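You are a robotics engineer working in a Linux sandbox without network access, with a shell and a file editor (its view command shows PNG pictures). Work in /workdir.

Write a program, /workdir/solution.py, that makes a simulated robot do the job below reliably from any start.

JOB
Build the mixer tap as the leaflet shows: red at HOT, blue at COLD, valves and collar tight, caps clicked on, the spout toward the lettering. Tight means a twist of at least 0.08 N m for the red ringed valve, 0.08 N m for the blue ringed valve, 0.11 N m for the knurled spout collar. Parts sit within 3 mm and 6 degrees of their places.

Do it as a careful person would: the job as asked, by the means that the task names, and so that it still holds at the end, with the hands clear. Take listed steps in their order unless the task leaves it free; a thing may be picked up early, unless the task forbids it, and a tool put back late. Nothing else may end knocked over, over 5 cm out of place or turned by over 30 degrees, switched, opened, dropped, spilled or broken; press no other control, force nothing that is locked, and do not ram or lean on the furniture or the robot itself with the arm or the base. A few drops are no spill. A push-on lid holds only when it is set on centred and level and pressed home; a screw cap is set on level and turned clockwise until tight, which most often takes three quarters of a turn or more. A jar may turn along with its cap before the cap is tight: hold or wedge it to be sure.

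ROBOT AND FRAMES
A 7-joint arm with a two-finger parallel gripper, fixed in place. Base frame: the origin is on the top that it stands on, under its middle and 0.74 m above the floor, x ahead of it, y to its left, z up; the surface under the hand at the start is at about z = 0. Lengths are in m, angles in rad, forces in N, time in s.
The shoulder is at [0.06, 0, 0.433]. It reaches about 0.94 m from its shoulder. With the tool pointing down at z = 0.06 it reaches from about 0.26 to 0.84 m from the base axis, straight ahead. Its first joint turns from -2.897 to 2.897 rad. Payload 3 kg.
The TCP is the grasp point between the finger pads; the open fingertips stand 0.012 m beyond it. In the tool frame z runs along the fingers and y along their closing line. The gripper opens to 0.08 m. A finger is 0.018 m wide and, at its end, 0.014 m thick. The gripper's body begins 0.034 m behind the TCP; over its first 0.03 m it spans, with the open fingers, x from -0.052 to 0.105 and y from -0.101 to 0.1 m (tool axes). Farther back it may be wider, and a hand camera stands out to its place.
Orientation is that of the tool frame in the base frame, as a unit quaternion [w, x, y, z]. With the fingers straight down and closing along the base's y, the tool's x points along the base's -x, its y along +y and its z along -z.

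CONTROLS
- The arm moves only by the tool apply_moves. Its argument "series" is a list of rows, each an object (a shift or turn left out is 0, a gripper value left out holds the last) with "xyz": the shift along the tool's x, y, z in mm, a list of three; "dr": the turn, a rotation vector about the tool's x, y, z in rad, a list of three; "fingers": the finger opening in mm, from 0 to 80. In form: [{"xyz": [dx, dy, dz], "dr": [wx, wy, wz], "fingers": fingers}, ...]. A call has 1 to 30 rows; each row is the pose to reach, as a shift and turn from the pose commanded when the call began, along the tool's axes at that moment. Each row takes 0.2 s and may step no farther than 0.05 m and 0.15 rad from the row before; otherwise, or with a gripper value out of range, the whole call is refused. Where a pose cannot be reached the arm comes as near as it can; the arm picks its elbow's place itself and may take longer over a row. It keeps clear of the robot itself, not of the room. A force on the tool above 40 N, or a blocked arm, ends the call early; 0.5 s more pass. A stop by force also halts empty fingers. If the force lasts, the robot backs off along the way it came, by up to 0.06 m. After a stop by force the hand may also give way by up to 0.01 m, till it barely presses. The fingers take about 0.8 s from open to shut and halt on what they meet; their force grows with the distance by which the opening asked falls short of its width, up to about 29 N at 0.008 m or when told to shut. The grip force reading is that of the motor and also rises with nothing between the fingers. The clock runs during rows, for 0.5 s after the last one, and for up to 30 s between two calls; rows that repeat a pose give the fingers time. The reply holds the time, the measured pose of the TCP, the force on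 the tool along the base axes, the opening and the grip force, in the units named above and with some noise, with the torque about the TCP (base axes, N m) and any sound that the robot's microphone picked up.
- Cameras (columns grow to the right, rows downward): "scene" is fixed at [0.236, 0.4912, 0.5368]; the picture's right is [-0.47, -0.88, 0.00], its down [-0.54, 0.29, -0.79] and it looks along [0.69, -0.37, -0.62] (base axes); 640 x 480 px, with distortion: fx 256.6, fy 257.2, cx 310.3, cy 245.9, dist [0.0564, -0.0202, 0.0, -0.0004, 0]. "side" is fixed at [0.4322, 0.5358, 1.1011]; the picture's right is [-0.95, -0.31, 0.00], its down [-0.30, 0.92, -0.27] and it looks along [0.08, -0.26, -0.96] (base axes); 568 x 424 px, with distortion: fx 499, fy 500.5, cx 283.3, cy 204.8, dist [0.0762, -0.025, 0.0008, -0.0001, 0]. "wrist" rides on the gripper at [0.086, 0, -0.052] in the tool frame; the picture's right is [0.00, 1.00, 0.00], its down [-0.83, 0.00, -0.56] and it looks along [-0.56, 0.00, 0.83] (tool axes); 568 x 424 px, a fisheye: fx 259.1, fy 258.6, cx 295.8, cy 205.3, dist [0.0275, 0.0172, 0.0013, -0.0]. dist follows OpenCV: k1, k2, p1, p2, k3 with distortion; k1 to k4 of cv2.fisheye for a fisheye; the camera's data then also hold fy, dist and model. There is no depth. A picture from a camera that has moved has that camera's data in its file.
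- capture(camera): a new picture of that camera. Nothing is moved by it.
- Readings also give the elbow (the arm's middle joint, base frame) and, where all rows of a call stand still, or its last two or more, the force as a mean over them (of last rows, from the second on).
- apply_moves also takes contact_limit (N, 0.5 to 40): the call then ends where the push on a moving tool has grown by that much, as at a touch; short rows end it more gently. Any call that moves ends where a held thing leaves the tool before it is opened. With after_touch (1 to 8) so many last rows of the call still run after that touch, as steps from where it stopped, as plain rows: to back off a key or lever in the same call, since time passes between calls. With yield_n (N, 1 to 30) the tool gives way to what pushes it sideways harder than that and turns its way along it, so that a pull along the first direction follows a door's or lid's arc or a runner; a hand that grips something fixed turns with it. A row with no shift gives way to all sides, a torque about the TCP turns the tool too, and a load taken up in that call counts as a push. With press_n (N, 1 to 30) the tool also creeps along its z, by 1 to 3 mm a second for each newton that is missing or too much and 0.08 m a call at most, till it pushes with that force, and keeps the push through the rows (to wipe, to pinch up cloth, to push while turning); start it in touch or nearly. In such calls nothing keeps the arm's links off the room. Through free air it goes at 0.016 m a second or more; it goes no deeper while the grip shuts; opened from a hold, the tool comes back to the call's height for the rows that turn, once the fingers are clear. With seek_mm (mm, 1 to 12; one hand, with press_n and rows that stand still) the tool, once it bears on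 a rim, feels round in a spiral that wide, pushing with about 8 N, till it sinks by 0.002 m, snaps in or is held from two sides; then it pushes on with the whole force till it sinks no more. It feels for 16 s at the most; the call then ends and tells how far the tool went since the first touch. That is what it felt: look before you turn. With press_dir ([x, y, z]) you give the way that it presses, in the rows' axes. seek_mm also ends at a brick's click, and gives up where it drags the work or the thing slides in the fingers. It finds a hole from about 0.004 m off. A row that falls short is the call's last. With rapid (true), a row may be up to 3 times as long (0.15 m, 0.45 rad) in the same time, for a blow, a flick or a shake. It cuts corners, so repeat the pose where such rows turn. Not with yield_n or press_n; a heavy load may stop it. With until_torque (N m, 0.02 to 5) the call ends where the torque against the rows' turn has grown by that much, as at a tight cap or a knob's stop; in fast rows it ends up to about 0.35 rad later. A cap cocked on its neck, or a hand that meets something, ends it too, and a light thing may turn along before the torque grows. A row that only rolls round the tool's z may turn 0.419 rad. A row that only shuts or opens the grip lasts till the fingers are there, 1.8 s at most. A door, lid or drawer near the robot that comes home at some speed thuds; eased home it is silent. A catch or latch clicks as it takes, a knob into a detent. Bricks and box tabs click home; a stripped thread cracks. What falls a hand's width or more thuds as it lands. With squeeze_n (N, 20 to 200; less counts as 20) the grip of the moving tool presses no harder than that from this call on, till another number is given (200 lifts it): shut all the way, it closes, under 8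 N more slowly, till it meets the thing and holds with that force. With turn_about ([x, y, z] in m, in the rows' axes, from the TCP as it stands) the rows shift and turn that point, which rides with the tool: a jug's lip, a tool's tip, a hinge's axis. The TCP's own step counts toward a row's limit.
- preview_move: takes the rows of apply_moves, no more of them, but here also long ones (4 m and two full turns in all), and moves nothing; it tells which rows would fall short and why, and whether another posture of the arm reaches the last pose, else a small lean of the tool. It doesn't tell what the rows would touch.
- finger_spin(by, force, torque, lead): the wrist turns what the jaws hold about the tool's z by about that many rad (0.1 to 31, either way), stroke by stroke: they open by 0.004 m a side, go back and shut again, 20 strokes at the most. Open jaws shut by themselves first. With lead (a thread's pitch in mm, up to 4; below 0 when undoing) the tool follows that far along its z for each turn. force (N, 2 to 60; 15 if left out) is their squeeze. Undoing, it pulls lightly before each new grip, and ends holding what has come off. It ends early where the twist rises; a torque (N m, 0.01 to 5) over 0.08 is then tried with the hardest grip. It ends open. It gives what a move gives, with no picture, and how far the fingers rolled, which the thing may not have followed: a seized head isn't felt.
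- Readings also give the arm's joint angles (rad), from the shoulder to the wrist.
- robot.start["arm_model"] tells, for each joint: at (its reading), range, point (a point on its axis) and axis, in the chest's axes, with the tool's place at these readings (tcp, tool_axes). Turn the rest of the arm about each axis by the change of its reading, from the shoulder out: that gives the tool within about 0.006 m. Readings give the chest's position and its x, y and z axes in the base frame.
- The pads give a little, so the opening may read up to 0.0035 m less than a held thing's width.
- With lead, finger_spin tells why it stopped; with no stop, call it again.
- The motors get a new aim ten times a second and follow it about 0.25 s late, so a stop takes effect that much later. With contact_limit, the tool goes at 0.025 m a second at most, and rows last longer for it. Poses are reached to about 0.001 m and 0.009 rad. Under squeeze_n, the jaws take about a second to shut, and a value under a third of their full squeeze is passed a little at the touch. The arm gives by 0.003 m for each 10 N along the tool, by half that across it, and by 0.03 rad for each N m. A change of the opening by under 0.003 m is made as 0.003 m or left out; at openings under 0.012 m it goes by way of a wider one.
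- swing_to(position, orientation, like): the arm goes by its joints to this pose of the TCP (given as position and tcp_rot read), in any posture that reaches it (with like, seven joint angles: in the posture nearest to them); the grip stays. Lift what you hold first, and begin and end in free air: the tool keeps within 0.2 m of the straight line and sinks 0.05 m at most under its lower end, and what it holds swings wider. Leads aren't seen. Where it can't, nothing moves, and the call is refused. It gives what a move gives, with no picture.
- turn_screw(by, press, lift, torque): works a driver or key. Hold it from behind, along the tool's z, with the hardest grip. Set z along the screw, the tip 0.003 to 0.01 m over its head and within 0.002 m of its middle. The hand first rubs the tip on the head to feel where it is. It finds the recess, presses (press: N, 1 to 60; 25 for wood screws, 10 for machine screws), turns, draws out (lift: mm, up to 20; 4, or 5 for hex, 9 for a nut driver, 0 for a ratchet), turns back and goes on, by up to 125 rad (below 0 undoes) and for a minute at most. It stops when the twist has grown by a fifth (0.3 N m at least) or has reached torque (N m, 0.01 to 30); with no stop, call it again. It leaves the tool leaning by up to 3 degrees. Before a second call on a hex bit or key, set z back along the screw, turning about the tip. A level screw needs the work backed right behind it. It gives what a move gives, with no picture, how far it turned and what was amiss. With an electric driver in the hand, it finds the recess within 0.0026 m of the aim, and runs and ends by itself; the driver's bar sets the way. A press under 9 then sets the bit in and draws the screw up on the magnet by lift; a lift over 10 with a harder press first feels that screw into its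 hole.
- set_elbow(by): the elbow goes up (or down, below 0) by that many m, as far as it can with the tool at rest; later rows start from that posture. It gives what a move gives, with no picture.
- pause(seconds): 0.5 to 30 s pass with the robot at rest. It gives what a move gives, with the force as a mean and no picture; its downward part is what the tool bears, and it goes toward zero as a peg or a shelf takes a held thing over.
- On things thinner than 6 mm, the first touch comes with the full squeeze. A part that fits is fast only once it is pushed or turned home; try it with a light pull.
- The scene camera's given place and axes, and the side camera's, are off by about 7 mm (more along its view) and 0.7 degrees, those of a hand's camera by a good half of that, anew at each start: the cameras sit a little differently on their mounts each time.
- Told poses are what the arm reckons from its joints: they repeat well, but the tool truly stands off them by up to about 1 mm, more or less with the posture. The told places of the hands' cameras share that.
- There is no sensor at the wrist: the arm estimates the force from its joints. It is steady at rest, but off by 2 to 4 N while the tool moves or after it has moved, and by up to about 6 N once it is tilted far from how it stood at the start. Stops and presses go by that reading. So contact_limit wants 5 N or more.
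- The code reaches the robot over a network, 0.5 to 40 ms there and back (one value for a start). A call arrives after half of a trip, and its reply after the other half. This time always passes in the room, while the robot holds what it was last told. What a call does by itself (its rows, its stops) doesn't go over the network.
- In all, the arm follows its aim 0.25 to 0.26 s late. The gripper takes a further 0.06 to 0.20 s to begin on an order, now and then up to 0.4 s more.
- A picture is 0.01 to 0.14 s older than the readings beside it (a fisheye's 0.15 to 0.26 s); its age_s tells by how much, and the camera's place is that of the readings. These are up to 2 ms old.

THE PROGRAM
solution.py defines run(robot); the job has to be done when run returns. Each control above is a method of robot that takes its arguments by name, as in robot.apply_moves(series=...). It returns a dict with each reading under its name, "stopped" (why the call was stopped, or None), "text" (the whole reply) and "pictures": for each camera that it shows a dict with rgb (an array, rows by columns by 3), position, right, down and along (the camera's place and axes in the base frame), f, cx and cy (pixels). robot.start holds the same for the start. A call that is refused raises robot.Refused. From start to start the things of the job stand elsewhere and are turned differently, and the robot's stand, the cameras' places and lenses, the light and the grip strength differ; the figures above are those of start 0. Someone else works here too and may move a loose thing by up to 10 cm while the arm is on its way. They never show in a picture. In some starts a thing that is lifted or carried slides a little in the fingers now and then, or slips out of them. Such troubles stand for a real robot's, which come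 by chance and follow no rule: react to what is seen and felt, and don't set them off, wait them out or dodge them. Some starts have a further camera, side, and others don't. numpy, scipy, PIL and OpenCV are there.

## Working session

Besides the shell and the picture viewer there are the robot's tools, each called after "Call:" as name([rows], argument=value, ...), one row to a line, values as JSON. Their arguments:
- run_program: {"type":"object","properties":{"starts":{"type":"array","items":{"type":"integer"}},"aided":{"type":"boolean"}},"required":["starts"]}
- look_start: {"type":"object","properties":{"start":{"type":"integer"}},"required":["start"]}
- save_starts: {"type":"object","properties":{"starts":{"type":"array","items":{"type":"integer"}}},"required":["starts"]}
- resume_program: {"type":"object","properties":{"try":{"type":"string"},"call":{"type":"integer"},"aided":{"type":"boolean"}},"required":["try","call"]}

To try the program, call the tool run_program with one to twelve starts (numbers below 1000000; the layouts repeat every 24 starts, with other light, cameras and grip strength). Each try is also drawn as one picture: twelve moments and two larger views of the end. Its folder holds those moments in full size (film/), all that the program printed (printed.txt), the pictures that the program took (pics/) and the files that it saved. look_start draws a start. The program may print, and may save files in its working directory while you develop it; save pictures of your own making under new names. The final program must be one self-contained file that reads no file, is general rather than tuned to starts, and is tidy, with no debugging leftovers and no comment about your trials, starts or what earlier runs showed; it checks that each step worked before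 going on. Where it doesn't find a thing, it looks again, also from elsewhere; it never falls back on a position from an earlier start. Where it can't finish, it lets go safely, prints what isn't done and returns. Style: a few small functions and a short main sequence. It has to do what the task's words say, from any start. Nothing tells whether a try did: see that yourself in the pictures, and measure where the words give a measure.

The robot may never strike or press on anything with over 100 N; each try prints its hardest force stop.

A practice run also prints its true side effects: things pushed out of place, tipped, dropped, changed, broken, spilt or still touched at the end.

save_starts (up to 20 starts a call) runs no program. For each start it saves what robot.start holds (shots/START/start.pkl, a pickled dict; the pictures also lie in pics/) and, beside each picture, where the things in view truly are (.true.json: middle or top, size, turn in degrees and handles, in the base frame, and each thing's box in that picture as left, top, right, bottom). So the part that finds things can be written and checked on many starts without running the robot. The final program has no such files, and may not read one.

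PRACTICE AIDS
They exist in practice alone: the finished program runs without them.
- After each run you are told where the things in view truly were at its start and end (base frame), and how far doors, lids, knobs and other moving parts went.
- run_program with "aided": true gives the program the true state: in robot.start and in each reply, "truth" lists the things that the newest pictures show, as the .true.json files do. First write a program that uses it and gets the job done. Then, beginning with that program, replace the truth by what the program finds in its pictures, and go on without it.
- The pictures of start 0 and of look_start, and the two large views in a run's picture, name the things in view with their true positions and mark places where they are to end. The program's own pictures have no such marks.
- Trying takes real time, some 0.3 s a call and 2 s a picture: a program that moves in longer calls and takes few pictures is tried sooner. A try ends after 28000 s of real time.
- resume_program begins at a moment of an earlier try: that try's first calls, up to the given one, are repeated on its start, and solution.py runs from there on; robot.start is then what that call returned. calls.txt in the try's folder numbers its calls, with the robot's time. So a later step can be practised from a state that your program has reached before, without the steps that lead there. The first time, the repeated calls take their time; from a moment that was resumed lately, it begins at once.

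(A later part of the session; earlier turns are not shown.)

```bash
cd /workdir; cat src/a_geo.py src/b_model.py src/c_arm.py
```

```text
"""Builds the mixer tap. Lengths are in mm and angles in rad; poses are 4x4 matrices."""
import contextlib
import functools
import itertools
from dataclasses import dataclass, field, replace

import cv2
import numpy as np
from numpy.linalg import inv, norm
from scipy.spatial.transform import Rotation


class Trouble(Exception):
    """A step did not go as it should; it may be tried again."""


class Slipped(Trouble):
    """The held thing is gone from the fingers."""


# ---------------------------------------------------------------- poses and solids

UP = np.array([0.0, 0.0, 1.0])


def pose(shift=(0, 0, 0), turn=(0, 0, 0)):
    """Poses from shifts and rotation vectors, one or many."""
    shift, turn = np.broadcast_arrays(np.array(shift, float), np.array(turn, float))
    frame = np.tile(np.eye(4), shift.shape[:-1] + (1, 1))
    frame[..., :3, :3] = Rotation.from_rotvec(np.array(turn).reshape(-1, 3)).as_matrix().reshape(shift.shape + (3,))
    frame[..., :3, 3] = shift
    return frame


def spin(angle):
    return pose(turn=np.multiply.outer(angle, UP))


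def lift(height):
    return pose(np.multiply.outer(height, UP))


def spins(count):
    return spin(np.arange(count) * 2 * np.pi / count)


def turn_of(frame):
    return Rotation.from_matrix(frame[..., :3, :3]).as_rotvec()


def apply(frame, points):
    return points @ np.swapaxes(frame[..., :3, :3], -1, -2) + frame[..., None, :3, 3]


def pointing(origin, z, x=(0.02, 0.01, 1)):
    """The pose at origin with its z along z and its x as near to x as can be."""
    z = np.array(z) / norm(z)
    y = np.cross(z, x) / norm(np.cross(z, x))
    return np.vstack([np.column_stack([np.cross(y, z), y, z, origin]), [0, 0, 0, 1]])


def grid(*axes):
    return np.array(list(itertools.product(*axes)), float)


def box(x0, x1, y0, y1, z0, z1):
    """A solid is a list of pieces: (pose of the middle, half sizes, round about z)."""
    low, high = np.array([x0, y0, z0], float), np.array([x1, y1, z1], float)
    return [(pose((low + high) / 2), abs(high - low) / 2, False)]


def rod(start, end, radius):
    start, end = np.array(start, float), np.array(end, float)
    return [(pointing((start + end) / 2, end - start), np.array([radius, radius, norm(end - start) / 2]), True)]


def drum(radius, z0, z1, x=0, y=0):
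    return rod((x, y, z0), (x, y, z1), radius)


def moved(frame, solid):
    return [(frame @ middle, half, is_round) for middle, half, is_round in solid]


def distance(solid, points, far=40.0):
    """Signed distance of points from a solid, cut off at far."""
    flat = points.reshape(-1, 3).T.astype(np.float32)
    least = np.full(flat.shape[1], far, np.float32)
    for middle, half, is_round in solid:
        reach = abs(middle[:3, :3]) @ half + far
        near = np.flatnonzero(flat[2] < middle[2, 3] + reach[2])
        for axis in (0, 1):
            near = near[abs(flat[axis, near] - np.float32(middle[axis, 3])) < reach[axis]]
        local = middle[:3, :3].T @ (flat[:, near] - middle[:3, 3:])
        out = abs(local) - half[:, None]
        if is_round:
            out = np.array([np.hypot(local[0], local[1]) - half[0], out[2]])
        least[near] = np.minimum(least[near], norm(np.maximum(out, 0), axis=0) + np.minimum(out.max(0), 0))
    return least.reshape(points.shape[:-1])


def hidden(solid, points, eye):
    """Which points a solid hides from an eye."""
    covered = np.zeros(len(points), bool)
    low, high = np.minimum(points.min(0), eye), np.maximum(points.max(0), eye)
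    for middle, half, is_round in solid:
        if (abs(np.clip(middle[:3, 3], low, high) - middle[:3, 3]) > abs(middle[:3, :3]) @ half).any():
            continue
        start = (points - middle[:3, 3]) @ middle[:3, :3]
        step = (eye - points) @ middle[:3, :3] + 1e-9
        size = half - 0.3
        enter, leave = np.sort([(-size - start) / step, (size - start) / step], axis=0)
        if is_round:
            run = (step[:, :2] ** 2).sum(1)
            mid = -(start * step)[:, :2].sum(1) / run
            chord = np.sqrt(np.maximum(mid ** 2 - ((start[:, :2] ** 2).sum(1) - size[0] ** 2) / run, 0))
            enter[:, 0], leave[:, 0] = mid - chord, mid + chord
        covered |= np.maximum(enter.max(1), 0) < np.minimum(leave.min(1), 1)
    return covered


def skin(solid, spacing):
    """Points spread over a solid's surface."""
    points = []
    for middle, half, is_round in solid:
        cube = grid(*[np.linspace(-1, 1, int(np.ceil(2 * size / spacing)) + 1) for size in half])
        cube = cube[abs(cube).max(1) > 0.999]
        if is_round:
            cube[:, :2] *= (abs(cube[:, :2]).max(1) / (norm(cube[:, :2], axis=1) + 1e-9))[:, None]
        points.append(apply(middle, cube * half))
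    return np.vstack(points)


def circle(radius, height, x=0, y=0):
    """Lines are drawn as marks: a point and a second one just beside it along the line."""
    angle = np.linspace(0, 2 * np.pi, int(10 + 2 * radius), endpoint=False)[:, None] + [0, 0.01]
    return np.stack([x + radius * np.cos(angle), y + radius * np.sin(angle), height + 0 * angle], axis=-1)


def stroke(start, end, spacing=2.5):
    count = int(norm(np.subtract(end, start)) / spacing) + 1
    share = (np.arange(count)[:, None] + [0.5, 0.55]) / count
    return np.array(start) + share[..., None] * np.subtract(end, start)


def rectangle(x0, x1, y0, y1, height):
    corners = [(x0, y0, height), (x1, y0, height), (x1, y1, height), (x0, y1, height)]
    return np.vstack([stroke(corners[k - 1], corners[k], 6) for k in range(4)])


def flanks(r0, z0, r1, z1, eye):
    """The two lines in which an eye sees the sides of a cone about z end."""
    grazing = (r0 + (r1 - r0) * (eye[2] - z0) / (z1 - z0)) / (np.hypot(*eye[:2]) + 1e-9)
    if abs(grazing) >= 1:
        return np.empty((0, 2, 3))
    angles = np.arctan2(eye[1], eye[0]) + np.array([-1, 1]) * np.arccos(grazing)
    return np.vstack([stroke((r0 * c, r0 * s, z0), (r1 * c, r1 * s, z1)) for c, s in zip(np.cos(angles), np.sin(angles))])


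# ---------------------------------------------------------------- what the things are like

# The hand, in the tool frame. A finger is given from the face of its pad.
FINGER = box(-9, 9, 0, 14, -8, 12) + box(-10, 10, 2, 21, -18, -8) + box(-10.5, 10.5, 4, 26, -34, -18)
PALM = (box(-21, 21, -101, 101, -46, -34) + box(-32, 32, -102, 102, -105, -46) + box(-52, -30, -16, 16, -84, -44)
        + box(-36, 36, -94, -45, -150, -105) + box(-8, 8, 45, 100, -122, -105))
CAMERA_CASE = box(69, 106, -17, 17, -86, -47) + box(30, 70, -12, 12, -105, -70)
CAMERA = pointing((86, 0, -52), (-0.5618, 0, 0.8272), (0, 1, 0))

# The robot's own foot, plate, column and pole, in the base frame.
STAND = (drum(120, 0, 72) + box(-201, 151, -131, 221, 72, 101) + drum(90, 100, 520, x=60)
         + drum(40, 100, 900, x=-170, y=180))

# The tap's frame: origin on the table under the middle port, x from HOT to COLD, y away from the lettering.
PLATE_TOP, RACK_TOP, PORT_TOP, NECK_TOP = 28.0, 36.0, 74.0, 78.6
HOT, COLD = -90.0, 90.0
DOTS = np.array([(-114, -48, PLATE_TOP), (66, -48, PLATE_TOP)])
RACK_HOLES = np.array([(-40, 135, 16), (30, 135, 16)])
SPOUT_HOLE = (160, 135, 4)
FIXTURE = (box(-160, 160, -70, 70, 0, PLATE_TOP) + box(-115, 115, -23, 23, PLATE_TOP, 50)
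           + drum(20, 50, PORT_TOP, HOT) + drum(20, 50, PORT_TOP, COLD) + drum(16, 50, NECK_TOP)
           + box(-70, 190, 110, 160, 0, RACK_TOP) + box(-182, 182, -11, 11, 0, 4) + box(-92, 212, 124, 146, 0, 4))
FIXTURE_LINES = np.vstack([rectangle(-160, 160, -70, 70, PLATE_TOP), rectangle(-70, 190, 110, 160, RACK_TOP),
                           circle(12.8, NECK_TOP), circle(16, NECK_TOP)]
                          + [circle(11, z, x, y) for x, y, z in DOTS]
                          + [circle(9.5, RACK_TOP, x, y) for x, y, _ in RACK_HOLES]
                          + [circle(radius, PORT_TOP, x) for radius in (10.6, 20) for x in (HOT, COLD)])
WALL = box(-900, 900, 440, 600, 0, 1200)

# The leaflet's frame: origin under the middle of its front edge, y backward.
LEAFLET_LEAN = pose(turn=(-0.468, 0, 0))
LEAFLET = moved(LEAFLET_LEAN, box(-212, 212, 0, 30, 0, 300)) + box(-212, 212, 100, 195, 0, 190)

GREEN, PLAIN, RED, BLUE, BRASS = range(5)


@dataclass(eq=False)
class Grasp:
    tool: np.ndarray              # the tool's pose in the part's frame
    width: float
    cost: float = 0.0


def leaning(degrees):
    """The hand pointing down a part's axis, but leaning by so much toward its camera."""
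    return pose(turn=(0, np.radians(degrees), 0)) @ pose(turn=(np.pi, 0, 0))


def from_above(tips, width, cost=0.0, frame=np.eye(4)):
    """Grasps across an upright part, with the fingertips at a height over its foot."""
    return [Grasp(frame @ lift(tips + 12 * np.cos(np.radians(lean)) + 9 * abs(np.sin(np.radians(lean)))) @ leaning(lean),
                  width, cost + (lean / 25) ** 2) for lean in (0, -10, 10, -18, 18, -25, 25, -32, 32, -40, -48)]


def turning_holds(width, *heights):
    """Grasps for a round part that has tumbled; the slanting ones let it be given a quarter turn to another rest."""
    return [Grasp(lift(height) @ leaning(lean) @ pose((side, 0, -back)), width, abs(side) / 5 + back / 8)
            for height in heights for lean in (36, 40, 45, -58, -62, 90, -90, 126, 130, 135, -148, -152, 180)
            for side in (0, -4, 4) for back in (3, 6, 8.5)]


@dataclass(eq=False)
class Kind:
    """A kind of part, in its own frame: origin in the middle of its foot, z up its axis."""
    name: str
    profile: list                 # out over the foot, up and in over the top: (radius, height, paint up to here)
    grasps: list                  # those with which it can be fitted
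    holds: list = field(default_factory=list)     # further ones that only serve to move it
    tubes: list = field(default_factory=list)
    symmetry: int = 24
    chrome: bool = False
    tilts: tuple = (0, 90, 180)   # in degrees, at which it may rest on a level top, the handiest first

    def __post_init__(self):
        self.bands = [(*a[:2], *b) for a, b in zip(self.profile, self.profile[1:])]
        self.solid = sum((drum(min(r0, r1), z0, z1) for r0, z0, r1, z1, _ in self.bands if z1 > z0 + 1), self.tubes)
        self.points = skin(self.solid, 7)
        self.height = self.points[:, 2].max()
        slopes = np.array([np.arctan2(z1 - z0, r1 - r0) for r0, z0, r1, z1, _ in self.bands])
        creases = np.concatenate([[True], abs(np.diff(slopes)) > 0.5, [True]])
        self.rings = np.vstack([circle(r, z) for (r, z, _), crease in zip(self.profile, creases) if crease and r > 0])
        patches = [(circle((r0 + r1) / 2, (z0 + z1) / 2)[::2, 0], slope, paint)
                   for (r0, z0, r1, z1, paint), slope in zip(self.bands, slopes) if paint is not None]
        self.dabs = np.vstack([points for points, _, _ in patches])
        self.normals = np.vstack([points * [1, 1, 0] / np.hypot(*points[0, :2]) * np.sin(slope) - UP * np.cos(slope)
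                                  for points, slope, _ in patches])
        self.paints = np.concatenate([[paint] * len(points) for points, _, paint in patches])

    def resting(self, tilt):
        """The part's pose when it touches a level top at a tilt, with its middle over the origin and its x upward."""
        place = pose(turn=(0, -np.radians(tilt), 0)) @ lift(-self.height / 2)
        return lift(-apply(place, self.points)[:, 2].min()) @ place

    def lines(self, eye):
        """The marks of the edges that the part may show to an eye."""
        marks = [self.rings] + [flanks(r0, z0, r1, z1, eye) for r0, z0, r1, z1, _ in self.bands if z1 > z0 + 0.4]
        for middle, (radius, _, half), _ in self.tubes:
            marks.append(apply(middle, flanks(radius, -half, radius, half, apply(inv(middle), eye[None])[0])))
        return np.vstack(marks)


def valve_kind(name, paint):
    profile = [(7.2, 0, None), (8.7, 2, None), (8.7, 6, paint), (9, 6, None), (9, 20, BRASS), (11.3, 20, None),
               (11.3, 33.5, BRASS), (8.3, 33.5, BRASS), (8.3, 38.2, paint), (4, 38.2, paint), (4, 54, BRASS),
               (3.7, 68.8, BRASS), (0, 68.8, None)]
    slanting = [Grasp(pose((5.8 * np.sign(lean), 0, 31)) @ leaning(lean), 24, (lean / 60) ** 2)
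                for lean in (42, 48, 55, 65, 78, 90, -55, -65, -78, -90)]
    ends = [Grasp(pose((up, side, 34.5)) @ leaning(90) @ spin(turn + skew), 69, 1 + abs(side) / 4 + up / 10 + 10 * abs(skew))
            for up in (4.2, 6) for side in (0, -3.5, 3.5, -7, 7) for turn in (np.pi / 2, -np.pi / 2) for skew in (0, -0.15, 0.15)]
    sides = [Grasp(pose((3.5 + abs(lean) / 15, 0, height)) @ leaning(90 + lean) @ spin(turn + skew), width,
                   cost + (lean / 30) ** 2 + 8 * abs(skew))
             for height, width, cost in ((27, 24, 0), (10, 18, 1.5), (3, 18, 3), (50, 8, 2.5), (60, 8, 3))
             for lean in (0, -20, 20, -38, 38) for turn in (0, np.pi) for skew in (0, -0.2, 0.2)]
    shoulders = [Grasp(pose((16.8, side, 19.1)) @ leaning(90) @ spin(turn), 38.2, 3.5 + abs(side) / 4)
                 for side in (0, -3.5, 3.5) for turn in (np.pi / 2, -np.pi / 2)]
    return Kind(name, profile, from_above(24, 24) + slanting, ends + sides + shoulders, tilts=(90, 0))


def cap_kind(name, paint):
    return Kind(name, [(4.3, 0, None), (10.5, 0, paint), (10.5, 11.5, paint), (6, 13.5, paint), (0, 14, paint)],
                from_above(2.3, 21) + from_above(4.5, 21, 0.5), turning_holds(21, 6, 8))


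def spout_kind():
    path = [(0, 0, 36)] + [(56 + 56 * np.cos(a), 0, 139 + 55 * np.sin(a)) for a in np.linspace(np.pi, 0, 13)] + [(112, 0, 106)]
    grasps = from_above(179, 21, frame=pose((38, 0, 0), np.pi * UP))
    return Kind("spout", [(10, 0, None), (10, 32, None), (13.5, 32, None), (13.5, 36, None), (10, 36, PLAIN)],
                grasps, grasps + from_above(179, 21, frame=pose((38, 0, 0))),
                tubes=sum((rod(a, b, 10) for a, b in zip(path, path[1:])), []), symmetry=1)


def handle_kind():
    arm = rod((12.5, 0, 9), (21, 0, 9), 3.3) + rod((21.5, 0, 9), (27.2, 0, 9), 5.2)
    diagonal = spin(np.pi / 4)
    return Kind("handle", [(12.5, 0, None), (12.5, 18, None), (5.7, 18, PLAIN)],
                from_above(2.5, 29, 0, diagonal) + from_above(5, 29, 0.5, diagonal) + from_above(4, 57, 2),
                tubes=sum((moved(quarter, arm) for quarter in spins(4)), []), symmetry=4, chrome=True, tilts=(0,))


RED_VALVE, BLUE_VALVE = VALVES = valve_kind("red valve", RED), valve_kind("blue valve", BLUE)
RED_CAP, BLUE_CAP = CAPS = cap_kind("red cap", RED), cap_kind("blue cap", BLUE)
HANDLE, SPOUT = handle_kind(), spout_kind()
SHROUD = Kind("shroud", [(14, 0, None), (20, 0, PLAIN), (20, 20, PLAIN), (18.3, 22.4, None), (15.5, 23.8, None), (4.5, 24, PLAIN)],
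              from_above(4.5, 40), turning_holds(40, 9, 13), chrome=True)
BUSH = Kind("bush", [(10.3, 0, None), (12.2, 0, PLAIN), (12.2, 40, PLAIN), (10.3, 40, PLAIN)],
            from_above(31.5, 25), turning_holds(25, 22, 30), tilts=(0, 90))
COLLAR = Kind("collar", [(17.5, 0, None), (21, 0, PLAIN), (21, 23, PLAIN), (17, 27, PLAIN), (11.5, 27, PLAIN)],
< truncated lines 307-335 >
...k(self):
        """Which of its kind's rests it is in."""
        return np.argmin(abs(np.cos(np.radians(self.kind.tilts)) - self.pose[2, 2]))

    @property
    def solid(self):
        return moved(self.pose, self.kind.solid)

    @property
    def points(self):
        return apply(self.pose, self.kind.points)

    @property
    def middle(self):
        return self.points.mean(0)


def shifted(kind, old, new):
    """How far a part has moved, its turn about its axis aside."""
    return norm(apply(old - new, np.outer([0, kind.height], UP)), axis=1).max()


class World:
    """What is known of the room."""

    def __init__(self):
        self.tap = self.leaflet = None
        self.things = []
        self.upset = set()        # the kinds of part that may have tumbled

    def furniture(self):
        solid = list(STAND)
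        if self.tap is not None:
            solid += moved(self.tap, FIXTURE + WALL)
        if self.leaflet is not None:
            solid += moved(self.leaflet, LEAFLET)
        return solid

    def solid(self, *without):
        return sum((thing.solid for thing in self.things if thing not in without), self.furniture())

    def loose(self, kind):
        return [thing for thing in self.things if thing.kind is kind and not thing.fitted]

    def forget(self, kind):
        self.things = [thing for thing in self.things if thing not in self.loose(kind)]


# ---------------------------------------------------------------- the arm

FINGER_POINTS, PALM_POINTS = skin(FINGER, 7), skin(PALM + CAMERA_CASE, 15)
# The wrist and the forearm as balls: on the tool's axis (z, radius), and from the wrist joint on
# (share of the way to the elbow, offset along that joint's axis, radius).
WRIST_BALLS = np.array([(-135, 50), (-185, 58), (-240, 60)])
FOREARM_BALLS = np.array([(0, 0, 66), (0, 85, 58), (0.25, 75, 52), (0.5, 30, 62), (0.75, 0, 65)])


def finger_points(opening):
    """Points on both fingers, for one opening or many."""
    one = FINGER_POINTS + np.multiply.outer(opening, [0, 0.5, 0])[..., None, :]
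    return np.concatenate([one, one * [1, -1, 1]], axis=-2)


def gap(solid, points):
    """Least distance of each set of points from a solid and from the table."""
    return np.minimum(distance(solid, points, 22), points[..., 2]).min(-1)


def tightness(gaps, wanted):
    """The cost of keeping less of a gap than is wanted."""
    return np.where(gaps > 0.4, 4 * np.maximum(1 - gaps / wanted, 0) ** 2, np.inf)


class Arm:
    """The robot's moves, with a model of its joints to tell what it can reach."""

    def __init__(self, robot):
        self.robot = robot
        model = robot.start["arm_model"]
        chest = pose(1000 * np.array(robot.start["chest position"]))
        chest[:3, :3] = np.transpose(robot.start["chest axes"])
        self.zero = np.array(model["at"])
        self.points = apply(chest, 1000 * np.array(model["point"]))
        self.axes = np.array(model["axis"]) @ chest[:3, :3].T
        self.rest = chest @ pointing(1000 * np.array(model["tcp"]), model["tool_axes"][2], model["tool_axes"][0])
        self.low, self.high = np.array(model["range"]).T
        self.low[3], self.high[5] = 0.6, 2.3
        self.held = self.grasp = self.held_width = None
        self.heard = ""
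        self.note(robot.start)

    def note(self, reply):
        """Take in a reply's readings, and notice when a held thing is gone."""
        w, x, y, z = reply["tcp_rot"]
        self.tool = pose(1000 * np.array(reply["position"]), Rotation.from_quat([x, y, z, w]).as_rotvec())
        self.joints = np.array(reply["joint angles"])
        self.width = 1000 * reply["width"]
        self.heard += reply.get("heard") or ""
        if self.held and (self.width < self.held_width - 6 or "left the tool" in (reply["stopped"] or "")):
            lost, self.held = self.held, None
            raise Slipped(f"the {lost.kind.name} slipped out of the fingers")
        return reply

    def do(self, control, **arguments):
        try:
            return self.note(getattr(self.robot, control)(**arguments))
        except self.robot.Refused as refusal:
            raise Trouble(f"the robot refused a move ({refusal})") from refusal

    @property
    def load(self):
        """The pose of the held thing."""
        return self.tool @ inv(self.grasp)

    def chain(self, joints):
        """The tool's poses, and a point and the direction of each axis, for many postures."""
        frame, points, axes = np.tile(np.eye(4), (len(joints), 1, 1)), [], []
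        for point, axis, angle in zip(self.points, self.axes, (joints - self.zero).T):
            points.append(frame[:, :3, :3] @ point + frame[:, :3, 3])
            axes.append(frame[:, :3, :3] @ axis)
            step = pose(turn=np.outer(angle, axis))
            step[:, :3, 3] = point - step[:, :3, :3] @ point
            frame = frame @ step
        return frame @ self.rest, np.stack(points, 1), np.stack(axes, 1)

    def postures(self, goals, seed=None):
        """Elbow-up postures for many tool poses, and how strained each is (infinite if out of reach)."""
        joints = np.tile([0, 0.4, 0, 1.8, 0, 0.9, 0] if seed is None else seed, (len(goals), 1))
        if seed is None:
            wrist = goals[:, :3, 3] - 200 * goals[:, :3, 2] - self.points[0]
            joints[:, 0] = np.arctan2(wrist[:, 1], wrist[:, 0])
            tools = self.chain(joints)[0]
            roll = inv(tools) @ goals
            joints[:, 6] = np.arctan2(roll[:, 1, 0] - roll[:, 0, 1], roll[:, 0, 0] + roll[:, 1, 1])
        for round_ in range(24):
            tools, points, axes = self.chain(joints)
            error = np.hstack([(goals - tools)[:, :3, 3] / 300, turn_of(goals @ inv(tools))])
            jacobian = np.concatenate([np.cross(axes, tools[:, None, :3, 3] - points) / 300, axes], axis=2)
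            relax = np.array([0, 0, 1, 0, 0.6, 0, 0]) * (0.05 * 0.6 ** max(round_ - 8, 0) if seed is None else 0)
            stiffness = jacobian @ jacobian.transpose(0, 2, 1) + np.diag(relax + 0.004)
            step = np.linalg.solve(stiffness, jacobian @ error[..., None] - (relax * joints)[..., None])[..., 0]
            joints += step / np.maximum(abs(step).max(1, keepdims=True) / 0.4, 1)
            joints[:, :6] = np.clip(joints[:, :6], self.low[:6], self.high[:6])
        middle = (self.low[6] + self.high[6]) / 2
        joints[:, 6] = (joints[:, 6] - middle + np.pi) % (2 * np.pi) - np.pi + middle
        margin = np.minimum(joints - self.low, self.high - joints)
        strain = (np.maximum(1 - margin / 0.35, 0) ** 2).sum(1) * 3 + 0.3 * (joints[:, [2, 4]] ** 2).sum(1)
        return joints, np.where((norm(error, axis=1) < 0.004) & (margin.min(1) > 0.06), strain, np.inf)

    def body_gap(self, solid, tools, joints):
        """How far the palm, wrist and forearm keep from a solid, at tool poses near those of some postures."""
        posed, points, axes = self.chain(joints)
        forearm = points[:, 4:5] + FOREARM_BALLS[:, :2] @ np.stack([points[:, 3] - points[:, 4], axes[:, 5]], axis=1)
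        balls = np.concatenate([apply(tools, np.outer(WRIST_BALLS[:, 0], UP)), forearm + (tools - posed)[:, None, :3, 3]], axis=1)
        links = (np.minimum(distance(solid, balls, 100), balls[..., 2]) - [*WRIST_BALLS[:, 1], *FOREARM_BALLS[:, 2]]).min(1)
        return np.minimum(links, gap(solid, apply(tools, PALM_POINTS)))

    def costs(self, solid, tools, opening):
        """How awkward it is to stand at each of some tool poses (infinite where it can't be done)."""
        costs = tightness(distance(solid, apply(tools, finger_points(opening)), 6).min(1), 6)
        free = np.isfinite(costs)
        free[free] = gap(solid, apply(tools[free], PALM_POINTS[::4])) > 0.4
        costs[~free] = np.inf
        if free.any():
            joints, strain = self.postures(tools[free])
            costs[free] += strain + tightness(self.body_gap(solid, tools[free], joints), 12) + 0.05 * abs(joints - self.joints).max(1)
        return costs

    def follow(self, goals, fingers=None, **options):
        """Move through tool poses that lie close together; the reply of the last call."""
        for first in range(0, len(goals), 30):
            steps = inv(self.tool) @ goals[first:first + 30]
            rows = [{"xyz": step[:3, 3].tolist(), "dr": turn_of(step).tolist()} for step in steps]
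            if fingers is not None:
                rows[0]["fingers"] = float(np.clip(fingers, 0, 80))
            reply = self.do("apply_moves", series=rows, **options)
            if any(word in (reply["stopped"] or "") for word in ("passed its limit", "blocked")):
                raise Trouble("the hand met something")
            if reply["stopped"] or norm((self.tool - goals[first:first + 30][-1])[:3, 3]) > 8:
                break
        return reply

    def line(self, goal, stride=30, **options):
        """Move straight to a tool pose."""
        step = inv(self.tool) @ goal
        count = int(max(norm(step[:3, 3]) / stride, norm(turn_of(step)) / 0.12)) + 1
        share = np.arange(1, count + 1)[:, None] / count
        return self.follow(self.tool @ pose(share * step[:3, 3], share * turn_of(step)), **options)

    def settle(self, goal, point=(0, 0, 0), within=0.4):
        """Correct the tool's pose till a point that rides with it is where it should be."""
        for _ in range(8):
            if norm(apply(self.tool - goal, np.array([point]))[0, :2]) < within and self.is_at(goal, 1, 0.015):
                break
            if self.line(goal, contact_limit=12)["stopped"]:
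                break

    def lower(self, depth, stride=30):
        """Go down by a depth or till something bears the hand; a first touch may be a false one."""
        goal = lift(-depth) @ self.tool
        for _ in range(2):
            if not self.line(goal, stride, contact_limit=6)["stopped"] or self.tool[2, 3] < goal[2, 3] + 3:
                break

    def is_at(self, goal, shift=6, turn=0.06):
        step = inv(self.tool) @ goal
        return norm(step[:3, 3]) < shift and norm(turn_of(step)) < turn

    def wait(self, seconds=0.5):
        return self.do("pause", seconds=seconds)

    def fingers(self, opening):
        return self.do("apply_moves", series=[{"fingers": float(np.clip(opening, 0, 80))}] * 2)

    def clearance(self, solid, knots):
        """The postures along a way, how far it keeps off a solid, and by how much that is more than is wanted."""
        points = finger_points(self.width)
        if self.held:
            points = np.vstack([points, apply(inv(self.grasp), self.held.kind.points)])
        knots = np.clip(knots, self.low - 0.2, self.high)
        path = np.vstack([np.linspace(a, b, int(abs(b - a).max() / 0.02) + 2) for a, b in zip(knots, knots[1:])])
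        tools = self.chain(path)[0]
        gaps = np.minimum(self.body_gap(solid, tools, path), gap(solid, apply(tools, points)))
        wanted = [gaps[k] - 1.5 + 0.1 * norm((tools - tools[k])[:, :3, 3], axis=1) for k in (0, -1)]
        return path, gaps, (gaps - np.minimum(np.minimum(*wanted), 20)).min()

    def way_up(self, solid, tool, joints, height):
        """Postures that lead from a tool pose up to a height: straight, backward or by a step aside."""
        options = []
        for shift in [np.zeros(3), -70 * tool[:3, 2], *apply(spins(8), np.array([[60.0, 0, 0]]))[:, 0]]:
            out = pose(shift) @ tool
            knots = [joints, *self.postures(np.array([out, lift(max(height - out[2, 3], 0)) @ out]), joints)[0]]
            options.append((self.clearance(solid, knots)[2], knots))
            if options[-1][0] >= 0:
                break
        return max(options, key=lambda option: option[0])[1]

    def route(self, solid, goal):
        """The postures along the lowest way to a goal that keeps clear of a solid."""
        end, options = self.postures(goal[None])[0][0], []
        for rise in (0, 35, 70, 110, 160, 220, 290):
            height = min(self.tool[2, 3], goal[2, 3]) + rise
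            knots = self.way_up(solid, self.tool, self.joints, height) + self.way_up(solid, goal, end, height)[::-1]
            path, gaps, spare = self.clearance(solid, knots)
            if gaps.min() > min(gaps[0], gaps[-1], 5) - 2:
                options.append((spare, path))
                if spare >= 0:
                    break
        if not options:
            raise Trouble("there is no free way for the hand")
        return max(options, key=lambda option: option[0])[1]

    def pass_through(self, postures, goal, fingers=None):
        """Move the tool along the way that it takes in some postures, and on to a goal."""
        tools = self.chain(postures)[0]
        steps = inv(tools[:-1]) @ tools[1:]
        effort = np.cumsum(np.maximum(norm(steps[:, :3, 3], axis=1) / 24, norm(turn_of(steps), axis=1) / 0.1))
        self.follow(np.concatenate([tools[1:][np.diff(effort.astype(int), prepend=0) > 0], [goal]]), fingers)

    def travel(self, solid, goal, fingers=None):
        """Move through free air to a tool pose."""
        for attempt in range(3):
            if attempt or abs(self.joints[2]) > 1.5:
                self.unwind(solid)
            self.pass_through(self.route(solid, goal), goal, fingers)
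            if self.is_at(goal):
                return self.raise_elbow()
            print("DBG travel short", attempt, np.round(inv(self.tool) @ goal, 2)[:3, 3], np.round(self.joints, 2))
        raise Trouble("the arm did not get where it was sent")

    def raise_elbow(self):
        """Bring the elbow up to where the planned postures have it, if it has wandered off."""
        now, planned = self.chain(np.array([self.joints, self.postures(self.tool[None])[0][0]]))[1][:, 3]
        if planned[2] > now[2] + 15 and norm(planned - now) > 90:
            self.do("set_elbow", by=(planned[2] - now[2]) / 1000)
            print("DBG elbow", round(norm(planned - now)), round(norm(planned - self.chain(self.joints[None])[1][0, 3])))

    def unwind(self, solid):
        """Rise well clear of everything and take a relaxed posture there."""
        print("DBG unwind", np.round(self.joints, 2))
        way = self.clearance(solid, self.way_up(solid, self.tool, self.joints, 340))[0]
        self.pass_through(way, self.chain(way[-1:])[0][0])
        joints = np.array([np.arctan2(*(self.tool[:3, 3] - self.points[0])[1::-1]), 0, 0, 2.3, 0, np.pi - 2.3, -0.8])
        home = self.chain(joints[None])[0][0]
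        x, y, z, w = Rotation.from_matrix(home[:3, :3]).as_quat()
        for _ in range(2):
            with contextlib.suppress(self.robot.Refused):
                return self.note(self.robot.swing_to(position=(home[:3, 3] / 1000).tolist(), orientation=[w, x, y, z],
                                                     like=joints.tolist()))
            print("DBG swing refused", np.round(self.joints, 2))
            self.line(home)
            self.do("set_elbow", by=0.2)
```

```bash
cd /workdir; sed -n 148,182p src/b_model.py; cat src/d_plan.py src/e_pic.py
```

```text
            from_above(31.5, 25), turning_holds(25, 22, 30), tilts=(0, 90))
COLLAR = Kind("collar", [(17.5, 0, None), (21, 0, PLAIN), (21, 23, PLAIN), (17, 27, PLAIN), (11.5, 27, PLAIN)],
              from_above(10, 42), turning_holds(42, 10, 15), chrome=True)
PAINTED = {RED: (RED_VALVE, RED_CAP), BLUE: (BLUE_VALVE, BLUE_CAP), PLAIN: (SHROUD, HANDLE, COLLAR, BUSH)}
PAIRS = SHROUD, HANDLE
SPOUT_SAG = lift(20) @ pose(turn=(0, 0.07, 0)) @ lift(-20)        # it leans by its weight, within the play of its seat


@dataclass(eq=False)
class Thing:
    kind: Kind
    pose: np.ndarray
    fitted: bool = False
    score: float = 0.0            # how well it matched the pictures
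    marks: int = 100              # how many of its edges' marks they showed

    @property
    def merit(self):
        """What counts among rival readings: one that explains more is better, and chrome never matches as well."""
        return self.score * (self.marks / 100) ** 0.1 * (1.1 if self.kind.chrome else 1)

    @property
    def lies(self):
        return abs(self.pose[2, 2]) < 0.97

    @property
    def upright(self):
        return self.pose[2, 2] > 0.97

    @property
    def rank(self):
        """Which of its kind's rests it is in."""
        return np.argmin(abs(np.cos(np.radians(self.kind.tilts)) - self.pose[2, 2]))

    @property


# ---------------------------------------------------------------- choosing grasps

@dataclass
class Reach:
    """A way for the hand to get at a part or at its place."""
    cost: float = np.inf
    grasp: Grasp = None
    tool: np.ndarray = None
    hover: np.ndarray = None
    opening: float = 0.0


def best_reach(arm, solid, thing, grasps, rise=55.0, straight=False, turns=None, then=lambda grasp: 0.0):
    """The best way to get at a thing among all else that is solid, with one of some grasps.

    The hand comes from straight above or, unless straight is set, along its fingers.
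    What a grasp will cost later on is told by then(grasp).
    """
    parts = thing.pose @ spins(turns or thing.kind.symmetry)
    tools = np.array([parts @ grasp.tool for grasp in grasps]).reshape(-1, 4, 4)
    owners = np.repeat(grasps, len(parts))
    kept = np.flatnonzero(apply(tools, PALM_POINTS[::3])[..., 2].min(1) > 2)
    shut = apply(tools[kept], finger_points(np.array([grasp.width for grasp in owners[kept]])))
    kept = kept[(shut[..., 2].min(1) > 1.5) & (distance(solid, shut, 1).min(1) > -0.5)]
    best = Reach()
    if not len(kept):
        return best
    joints, costs = arm.postures(tools[kept])
    costs += 0.12 * abs(joints - arm.joints).max(1) + [grasp.cost for grasp in owners[kept]]
    floors = costs + tightness(arm.body_gap(solid + thing.solid, tools[kept], joints), 12)
    then = functools.lru_cache(None)(then)
    for index in np.argsort(floors):
        if floors[index] >= best.cost:
            break
        tool, grasp = tools[kept[index]], owners[kept[index]]
        for way in [UP] if straight or tool[2, 2] < -0.99 else [UP, -tool[:3, 2]]:
            path = pose(np.outer([0, 0.1, 0.25, 0.45, 0.7, 1], rise * way))
            openings = np.minimum(grasp.width + np.array([16, 9, 5]), 80)
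            fingers = distance(solid, apply((path @ tool)[:, None], finger_points(openings)), 6).min((0, 2))
            tight = tightness(fingers, 6) + [0, 0.7, 1.5]
            if floors[index] + tight.min() < best.cost:
                body = arm.body_gap(solid + thing.solid, path @ tool, np.tile(joints[index], (6, 1))).min()
                load = distance(solid, apply(path, thing.points), 1).min(1)
                cost = costs[index] + tight.min() + tightness(body, 12)
                if (straight or load.min() > min(load[0], 0) - 2.5) and cost < best.cost and cost + then(grasp) < best.cost:
                    best = Reach(cost + then(grasp), grasp, tool, path[-1] @ tool, openings[tight.argmin()])
    return best


def landing(kind, grasp):
    """How best to set a held part on the table: the cost, the rest that it falls into and its pose when let go."""
    back = -grasp.tool[:3, 2]
    facing = spin(-np.arctan2(back[1], back[0]))
    hand = apply(facing @ grasp.tool, np.vstack([finger_points(grasp.width), PALM_POINTS]))
    options = [(np.inf, None, None)]
    for (rank, tilt), error in itertools.product(enumerate(kind.tilts), (0, -4, 4, -8, 8, -12, 12)):
        place = kind.resting(tilt + error)
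        drop = max(3 - apply(place, hand)[:, 2].min(), 0)
        if drop < 4:
            options.append((20 * rank + abs(error) / 4 + drop, kind.resting(tilt) @ facing, lift(drop) @ place @ facing))
    return min(options, key=lambda option: option[0])


def fingertip_reaches(arm, solid, top):
    """The easiest tool poses that set the shut fingertips on a point, with their costs."""
    roll, pitch, x, y = grid(np.radians((0, -10, 10, -20, 20, -30, 30)), np.radians(np.arange(-42, 43, 7)), (0, -4, 4), (0, -9, 9)).T
    lowest = np.column_stack([9 * np.sign(pitch) + x, 14 * np.sign(roll) + y, 12 + 0 * x])
    tips = pose(turn=np.column_stack([roll, pitch, 0 * roll])) @ leaning(0) @ pose(-lowest)
    extra = 4 * (roll ** 2 + pitch ** 2) + 0.4 * (roll != 0) + 0.4 * (pitch != 0) + abs(x) / 5 + abs(y) / 15
    sound = (roll == 0) | (x == 0) & (y == 0)
    tools, extra = (pose(top) @ spins(24)[:, None] @ tips[sound]).reshape(-1, 4, 4), np.tile(extra[sound], 24)
    costs = extra + arm.costs(solid, tools, 0)
    tools, extra, costs = (values[np.argsort(costs)[:200]] for values in (tools, extra, costs))
    costs = np.maximum(costs, extra + arm.costs(solid, lift(40) @ tools, 0))
    order = np.argsort(costs)[:min(np.isfinite(costs).sum(), 50)]
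    return tools[order], extra[order], costs[order]


def best_slide(arm, solid, thing, then):
    """The best way to slide a thing out of a corner under the fingertips: a reach, and the slide itself.

    What it will cost to grip the thing afterward is told by then(thing).
    """
    top = apply(thing.pose, (27 if thing.kind in VALVES else thing.kind.height / 2) * UP[None])[0]
    top[2] = thing.points[:, 2].max() - 0.8 * (thing.kind in VALVES)
    moves = grid(np.arange(16) * np.pi / 8, (0, 12, 25, 45, 70, 100), (0, -0.2, 0.2, -0.4, 0.4) if thing.lies else (0,))
    heading, length, twist = moves[(moves[:, 1] > 0) | (moves[:, 0] == 0)].T
    shifts = np.column_stack([np.cos(heading), np.sin(heading), 0 * heading]) * length[:, None]
    shares = np.linspace(0, 1, 10)[:, None, None]
    paths = pose(top + shares * shifts, shares * np.outer(twist, UP)) @ pose(-top)
    gaps = distance(solid, apply(paths, thing.points), 3).min(-1)
    around = apply(paths[-1], np.vstack([thing.points[::9], top + np.outer([40, 70, 100], UP).repeat(8, axis=0)]))
    gains = np.sqrt(np.maximum(distance(solid, around, 110), 0)).mean(1)
    gains -= gains[0] + length / 400 + abs(twist) / 10
    free = np.flatnonzero((gaps.min(0) > min(gaps[0, 0], 1) - 1) & (length + abs(twist) > 0))
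    tools, extra, at_start = fingertip_reaches(arm, solid, top)
    options = []
    for index in sorted(free, key=lambda index: -gains[index])[:80 * bool(len(tools))]:
        costs = np.max([at_start] + [extra + arm.costs(solid, step @ tools, 0) for step in paths[3::3, index]], axis=0)
        if np.isfinite(costs.min()):
            after = min(then(Thing(thing.kind, paths[-1, index] @ thing.pose)), 20 if gains[index] > 0.1 else np.inf)
            tool = tools[costs.argmin()]
            options.append((Reach(costs.min() + after + 0.1 * len(options), None, tool, lift(40) @ tool), paths[-1, index]))
            if min(reach.cost for reach, _ in options) < 4 + len(options) / 2:
                break
    return min(options, key=lambda option: option[0].cost, default=(Reach(), None))


def view_from(arm, world, point, range_, avoid=(), subject=None, heading=None, slant=0.0):
    """Put the hand's camera where it sees a point from above, from a side other than those to avoid."""
    solid = world.solid()
    yaw, lean, aside, far = grid(np.arange(16) * np.pi / 8, (-0.5, -0.25, 0, 0.25), (0.1, 0.35, 0.6), (1, 1.4, 1.9)).T
    offsets = np.column_stack([np.sin(aside), 0 * aside, np.cos(aside)]) * (range_ * far)[:, None]
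    hands = pose(offsets, np.outer(lean, (0, 1, 0))) @ pose(turn=(np.pi, 0, 0)) @ pose(-CAMERA[:3, 3])
    tools = pose(point) @ spin(yaw) @ hands
    eyes = (tools @ CAMERA)[:, :3, 3]
    joints, strain = arm.postures(tools)
    cost = strain + 0.3 * abs(joints - arm.joints).max(1) + 3 * lean ** 2 + (2 + 20 * slant) * (aside - slant) ** 2 + 4 * (far - 1)
    cost += np.where(aside + lean > 0.7, np.inf, 0)
    if heading is not None:
        cost += 4 * (1 - np.cos(yaw - heading))
    for eye in avoid:
        cost += 8 * np.maximum(1 - norm(eyes - eye, axis=1) / (0.7 * range_), 0)
    best = np.inf, None
    marks = point[None] if subject is None else apply(subject.pose, subject.kind.points[::5])
    others = world.solid(subject)
    for index in np.argsort(cost):
        if cost[index] >= best[0]:
            break
        tool = tools[index:index + 1]
        if min(arm.body_gap(solid, tool, joints[index:index + 1])[0], gap(solid, apply(tool, finger_points(80)))[0]) > 15:
            total = cost[index] + 12 * hidden(others, marks + 2 * UP, eyes[index]).mean()
            best = min(best, (total, tool[0]), key=lambda option: option[0])
    if best[1] is None:
        raise Trouble("no place to look from")
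    arm.travel(solid, best[1], fingers=80)


# ---------------------------------------------------------------- reading pictures

def ramp(value, low, high):
    return np.clip((value - low) / (high - low), 0, 1)


def blur(image, sigma):
    return cv2.GaussianBlur(image, (0, 0), sigma)


def sample(image, pixels):
    pixels = pixels.astype(np.float32)
    return cv2.remap(image, pixels[..., 0], pixels[..., 1], cv2.INTER_LINEAR)


def hues(rgb):
    """The logarithms of red and of blue over green."""
    image = blur(rgb.astype(np.float32), 0.8) + 4
    return np.log(image[..., [0, 2]] / image[..., 1:2])


class Picture:
    """A picture of the hand's camera, with maps of its paints and of the directions of its edges."""

    def __init__(self, data, mount, green, width):
        self.lens = data
        self.told = pointing(1000 * np.array(data["position"]), data["along"], data["right"])
        self.pose = self.told @ mount
        jaw = box(-12, 12, width / 2 - 0.5, width / 2 + 17, -10, 14) + box(-13, 13, width / 2, width / 2 + 30, -34, -10)
        self.hand = moved(self.told @ inv(CAMERA), jaw + moved(spin(np.pi), jaw) + box(-40, 28, -110, 110, -60, -30))
        self.tone = blur(data["rgb"].astype(np.float32), 0.7)
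        red, blue = np.moveaxis(hues(data["rgb"]) - green, -1, 0)
        off_plain = np.minimum(np.hypot(red - 0.26, blue - 0.1), np.hypot(red - 0.16, blue - 0.23))
        self.paint = np.stack([ramp(np.hypot(red, blue), 0.19, 0.09), ramp(off_plain, 0.2, 0.1),
                               ramp(red + 0.5 * np.minimum(blue, 0), 0.55, 0.85), ramp(blue - red, 0.15, 0.4),
                               ramp(-blue, 0.3, 0.5) * ramp(red, 0.1, 0.3) * ramp(red, 1.0, 0.8)], axis=-1)
        dy, dx = np.gradient(np.log(self.tone + 15), axis=(0, 1))
        energy = (dx ** 2 + dy ** 2).sum(-1, keepdims=True) + 0.05 ** 2
        self.grain = np.stack([(dx ** 2 - dy ** 2).sum(-1), 2 * (dx * dy).sum(-1)], axis=-1) / energy

    @property
    def eye(self):
        return self.pose[:3, 3]

    def project(self, points, camera=None):
        camera = self.pose if camera is None else camera
        local = (points - camera[:3, 3]) @ camera[:3, :3]
        off_axis = norm(local[..., :2], axis=-1, keepdims=True) + 1e-9
        angle = np.arctan2(off_axis, local[..., 2:])
        bent = angle * np.polyval([*self.lens["dist"][3::-1], 1], angle ** 2)
        return local[..., :2] * bent / off_axis * [self.lens["f"], self.lens["fy"]] + [self.lens["cx"], self.lens["cy"]]

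    def hit(self, pixels, height):
        """Where the rays of some pixels meet a level plane."""
        flat = (np.array(pixels, float) - [self.lens["cx"], self.lens["cy"]]) / [self.lens["f"], self.lens["fy"]]
        bent = angle = norm(flat, axis=-1, keepdims=True) + 1e-9
        for _ in range(6):
            angle = bent / np.polyval([*self.lens["dist"][3::-1], 1], angle ** 2)
        rays = np.concatenate([flat / bent * np.sin(angle), np.cos(angle)], axis=-1) @ self.pose[:3, :3].T
        return self.eye + rays * (height - self.eye[2]) / np.minimum(rays[..., 2:], -0.02)

    def shows(self, points, solid=()):
        """Which points lie in the picture, with neither the hand nor a solid in front."""
        pixels = self.project(points)
        size = np.array(self.tone.shape[1::-1])
        inside = ((pixels > 4) & (pixels < size - 5)).all(-1) & (norm(pixels - size / 2, axis=-1) < 0.47 * size[0])
        if inside.any():
            inside[inside] = ~hidden(self.hand + list(solid), points[inside], self.eye)
        return inside

    def normals(self, marks):
        pixels = self.project(marks)
        along = pixels[:, 1] - pixels[:, 0]
        return pixels[:, 0], along[:, ::-1] * [1, -1] / (norm(along, axis=1, keepdims=True) + 1e-12)

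    def edge_match(self, marks, shifts, spread=1.0):
        """For each shift of some marks, how many of them lie on edges that run their way."""
        x, y = self.normals(marks)[1].T
        grain = sample(blur(self.grain, spread), self.project(marks[:, 0] + shifts[:, None]))
        return (grain * np.column_stack([x * x - y * y, 2 * x * y])).sum((1, 2))

    def edges_near(self, marks, reach):
        """The nearest clear edge across each mark: where it is, its normal, and whether there is one."""
        pixels, normals = self.normals(marks)
        steps = np.arange(-reach - 1, reach + 1.01, 0.25)
        tones = sample(self.tone, pixels[:, None] + steps[:, None] * normals[:, None])
        slopes, steps = norm(tones[:, 4:] - tones[:, :-4], axis=2), steps[2:-2]
        peak = np.clip(np.argmax(slopes * np.exp(-0.5 * (steps / reach) ** 2), axis=1), 2, len(steps) - 3)
        before, top, after = (slopes[np.arange(len(peak)), peak + k] for k in (-2, 0, 2))
        offset = steps[peak] + 0.5 * np.clip(0.5 * (before - after) / (before - 2 * top + after - 1e-6), -1, 1)
        return pixels + offset[:, None] * normals, normals, (top > 5) & (top > 0.97 * np.maximum(before, after))

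    def blobs(self, mask, smallest, largest):
        """The middles of a mask's patches that have about a part's size (mm^2)."""
        _, _, stats, middles = cv2.connectedComponentsWithStats(mask.astype(np.uint8))
        spots = self.hit(middles[1:], 10)
        areas = stats[1:, cv2.CC_STAT_AREA] * (norm(spots - self.eye, axis=1) / self.lens["f"]) ** 2
        return middles[1:][(areas > smallest) & (areas < largest) & (stats[1:, cv2.CC_STAT_AREA] > 5)]

    def bare(self, solid):
        """The mask of the pixels that see the table's plane past the hand and a solid."""
        height, width = self.tone.shape[:2]
        spots = self.hit(np.mgrid[1:width:3, 1:height:3].T, 0)
        free = self.shows(spots.reshape(-1, 3), solid).reshape(spots.shape[:2])
        return cv2.resize(cv2.erode(free.astype(np.uint8), None), (width, height), interpolation=cv2.INTER_NEAREST) > 0


def visible_lines(picture, kind, place, solid):
    marks = kind.lines(apply(inv(place), picture.eye[None])[0])
    return marks[picture.shows(apply(place, marks[:, 0]), solid + moved(place, kind.solid))]


def match(pictures, kind, place, solid, shifts=np.zeros((1, 3)), spread=1.0, painted=True):
    """How well a part, shifted from a pose in each of several ways, fits the pictures' edges and paints (0 to 1)."""
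    edges, marked = np.zeros(len(shifts)), 12.0
    paints, dabbed = np.zeros((5, len(shifts))), np.zeros(5)
    for picture in pictures:
        marks = apply(place, visible_lines(picture, kind, place, solid))
        dabs = apply(place, kind.dabs)
        sight = (picture.eye - dabs) / norm(picture.eye - dabs, axis=1, keepdims=True)
        normals = kind.normals @ place[:3, :3].T
        facing = (normals * sight).sum(1)
        mirrors_table = kind.chrome & (2 * facing * normals[:, 2] - sight[:, 2] < 0.3)
        seen = (facing > 0.35) & ~mirrors_table & picture.shows(dabs, solid + moved(place, kind.solid))
        weight = (150 / max(norm(picture.eye - place[:3, 3]), 150)) ** 2
        if len(marks):
            edges += weight * picture.edge_match(marks, shifts, spread)
            marked += weight * len(marks)
            for paint in set(kind.paints[seen]):
                points = dabs[seen & (kind.paints == paint)] + shifts[:, None]
                paints[paint] += weight * sample(picture.paint[..., paint], picture.project(points)).sum(1)
                dabbed[paint] += weight * points.shape[1]
    shares = [(paints[paint] + 0.5 * kind.chrome) / (dabbed[paint] + 1) for paint in set(kind.paints)]
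    if not painted or kind is SPOUT:
        shares = [0.8]
    return np.sqrt(np.maximum(edges / marked, 0) * np.prod(shares, axis=0) ** (1 / len(shares)))


def hunt(pictures, kind, places, solid, shifts, spread=1.5):
    """The best match among some poses and shifts of a part."""
    best = Thing(kind, places[0])
    for place in places:
        scores = match(pictures, kind, place, solid, shifts, spread)
        if scores.max() > best.score:
            best = Thing(kind, pose(shifts[scores.argmax()]) @ place, score=scores.max())
    return best


def adjust(misses, spreads, values, scale):
    """Least squares that shrug off misses beyond a scale (pixels); each value is expected within its spread of 0."""
    for _ in range(3):
        miss = misses(values * spreads)
        slopes = np.array([misses((values + 1e-3 * unit) * spreads) - miss for unit in np.eye(len(values))]) / 1e-3
        weighted = slopes / (1 + (miss / scale) ** 2)
        values = values - np.linalg.solve(weighted @ slopes.T + np.eye(len(values)), weighted @ miss + values)
    return values


def edge_misses(picture, marks, place, reach):
    """A function of a thing's and the camera's pose: how far its marks lie from the edges found near them."""
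    if not len(marks):
        return lambda *_: np.empty(0)
    found, normals, clear = picture.edges_near(apply(place, marks), reach)
    return lambda new, camera=None: ((picture.project(apply(new, marks[:, 0]), camera) - found) * normals).sum(1)[clear]


def refine(pictures, lines, place, pivot, spreads, reaches=(3, 2, 1.5)):
    """Shift and turn a pose about a pivot's axes till the marks that lines(picture, pose) gives lie on edges."""
    def placed(change):
        return pivot @ pose(change[:3], change[3:]) @ inv(pivot) @ place

    values, spreads = np.zeros(6), np.array(spreads, float)
    for reach in reaches:
        now = placed(values * spreads)
        views = [edge_misses(picture, lines(picture, now), now, reach) for picture in pictures]
        values = adjust(lambda change: np.concatenate([view(placed(change)) for view in views]), spreads, values, reach / 3)
    return placed(values * spreads)
```

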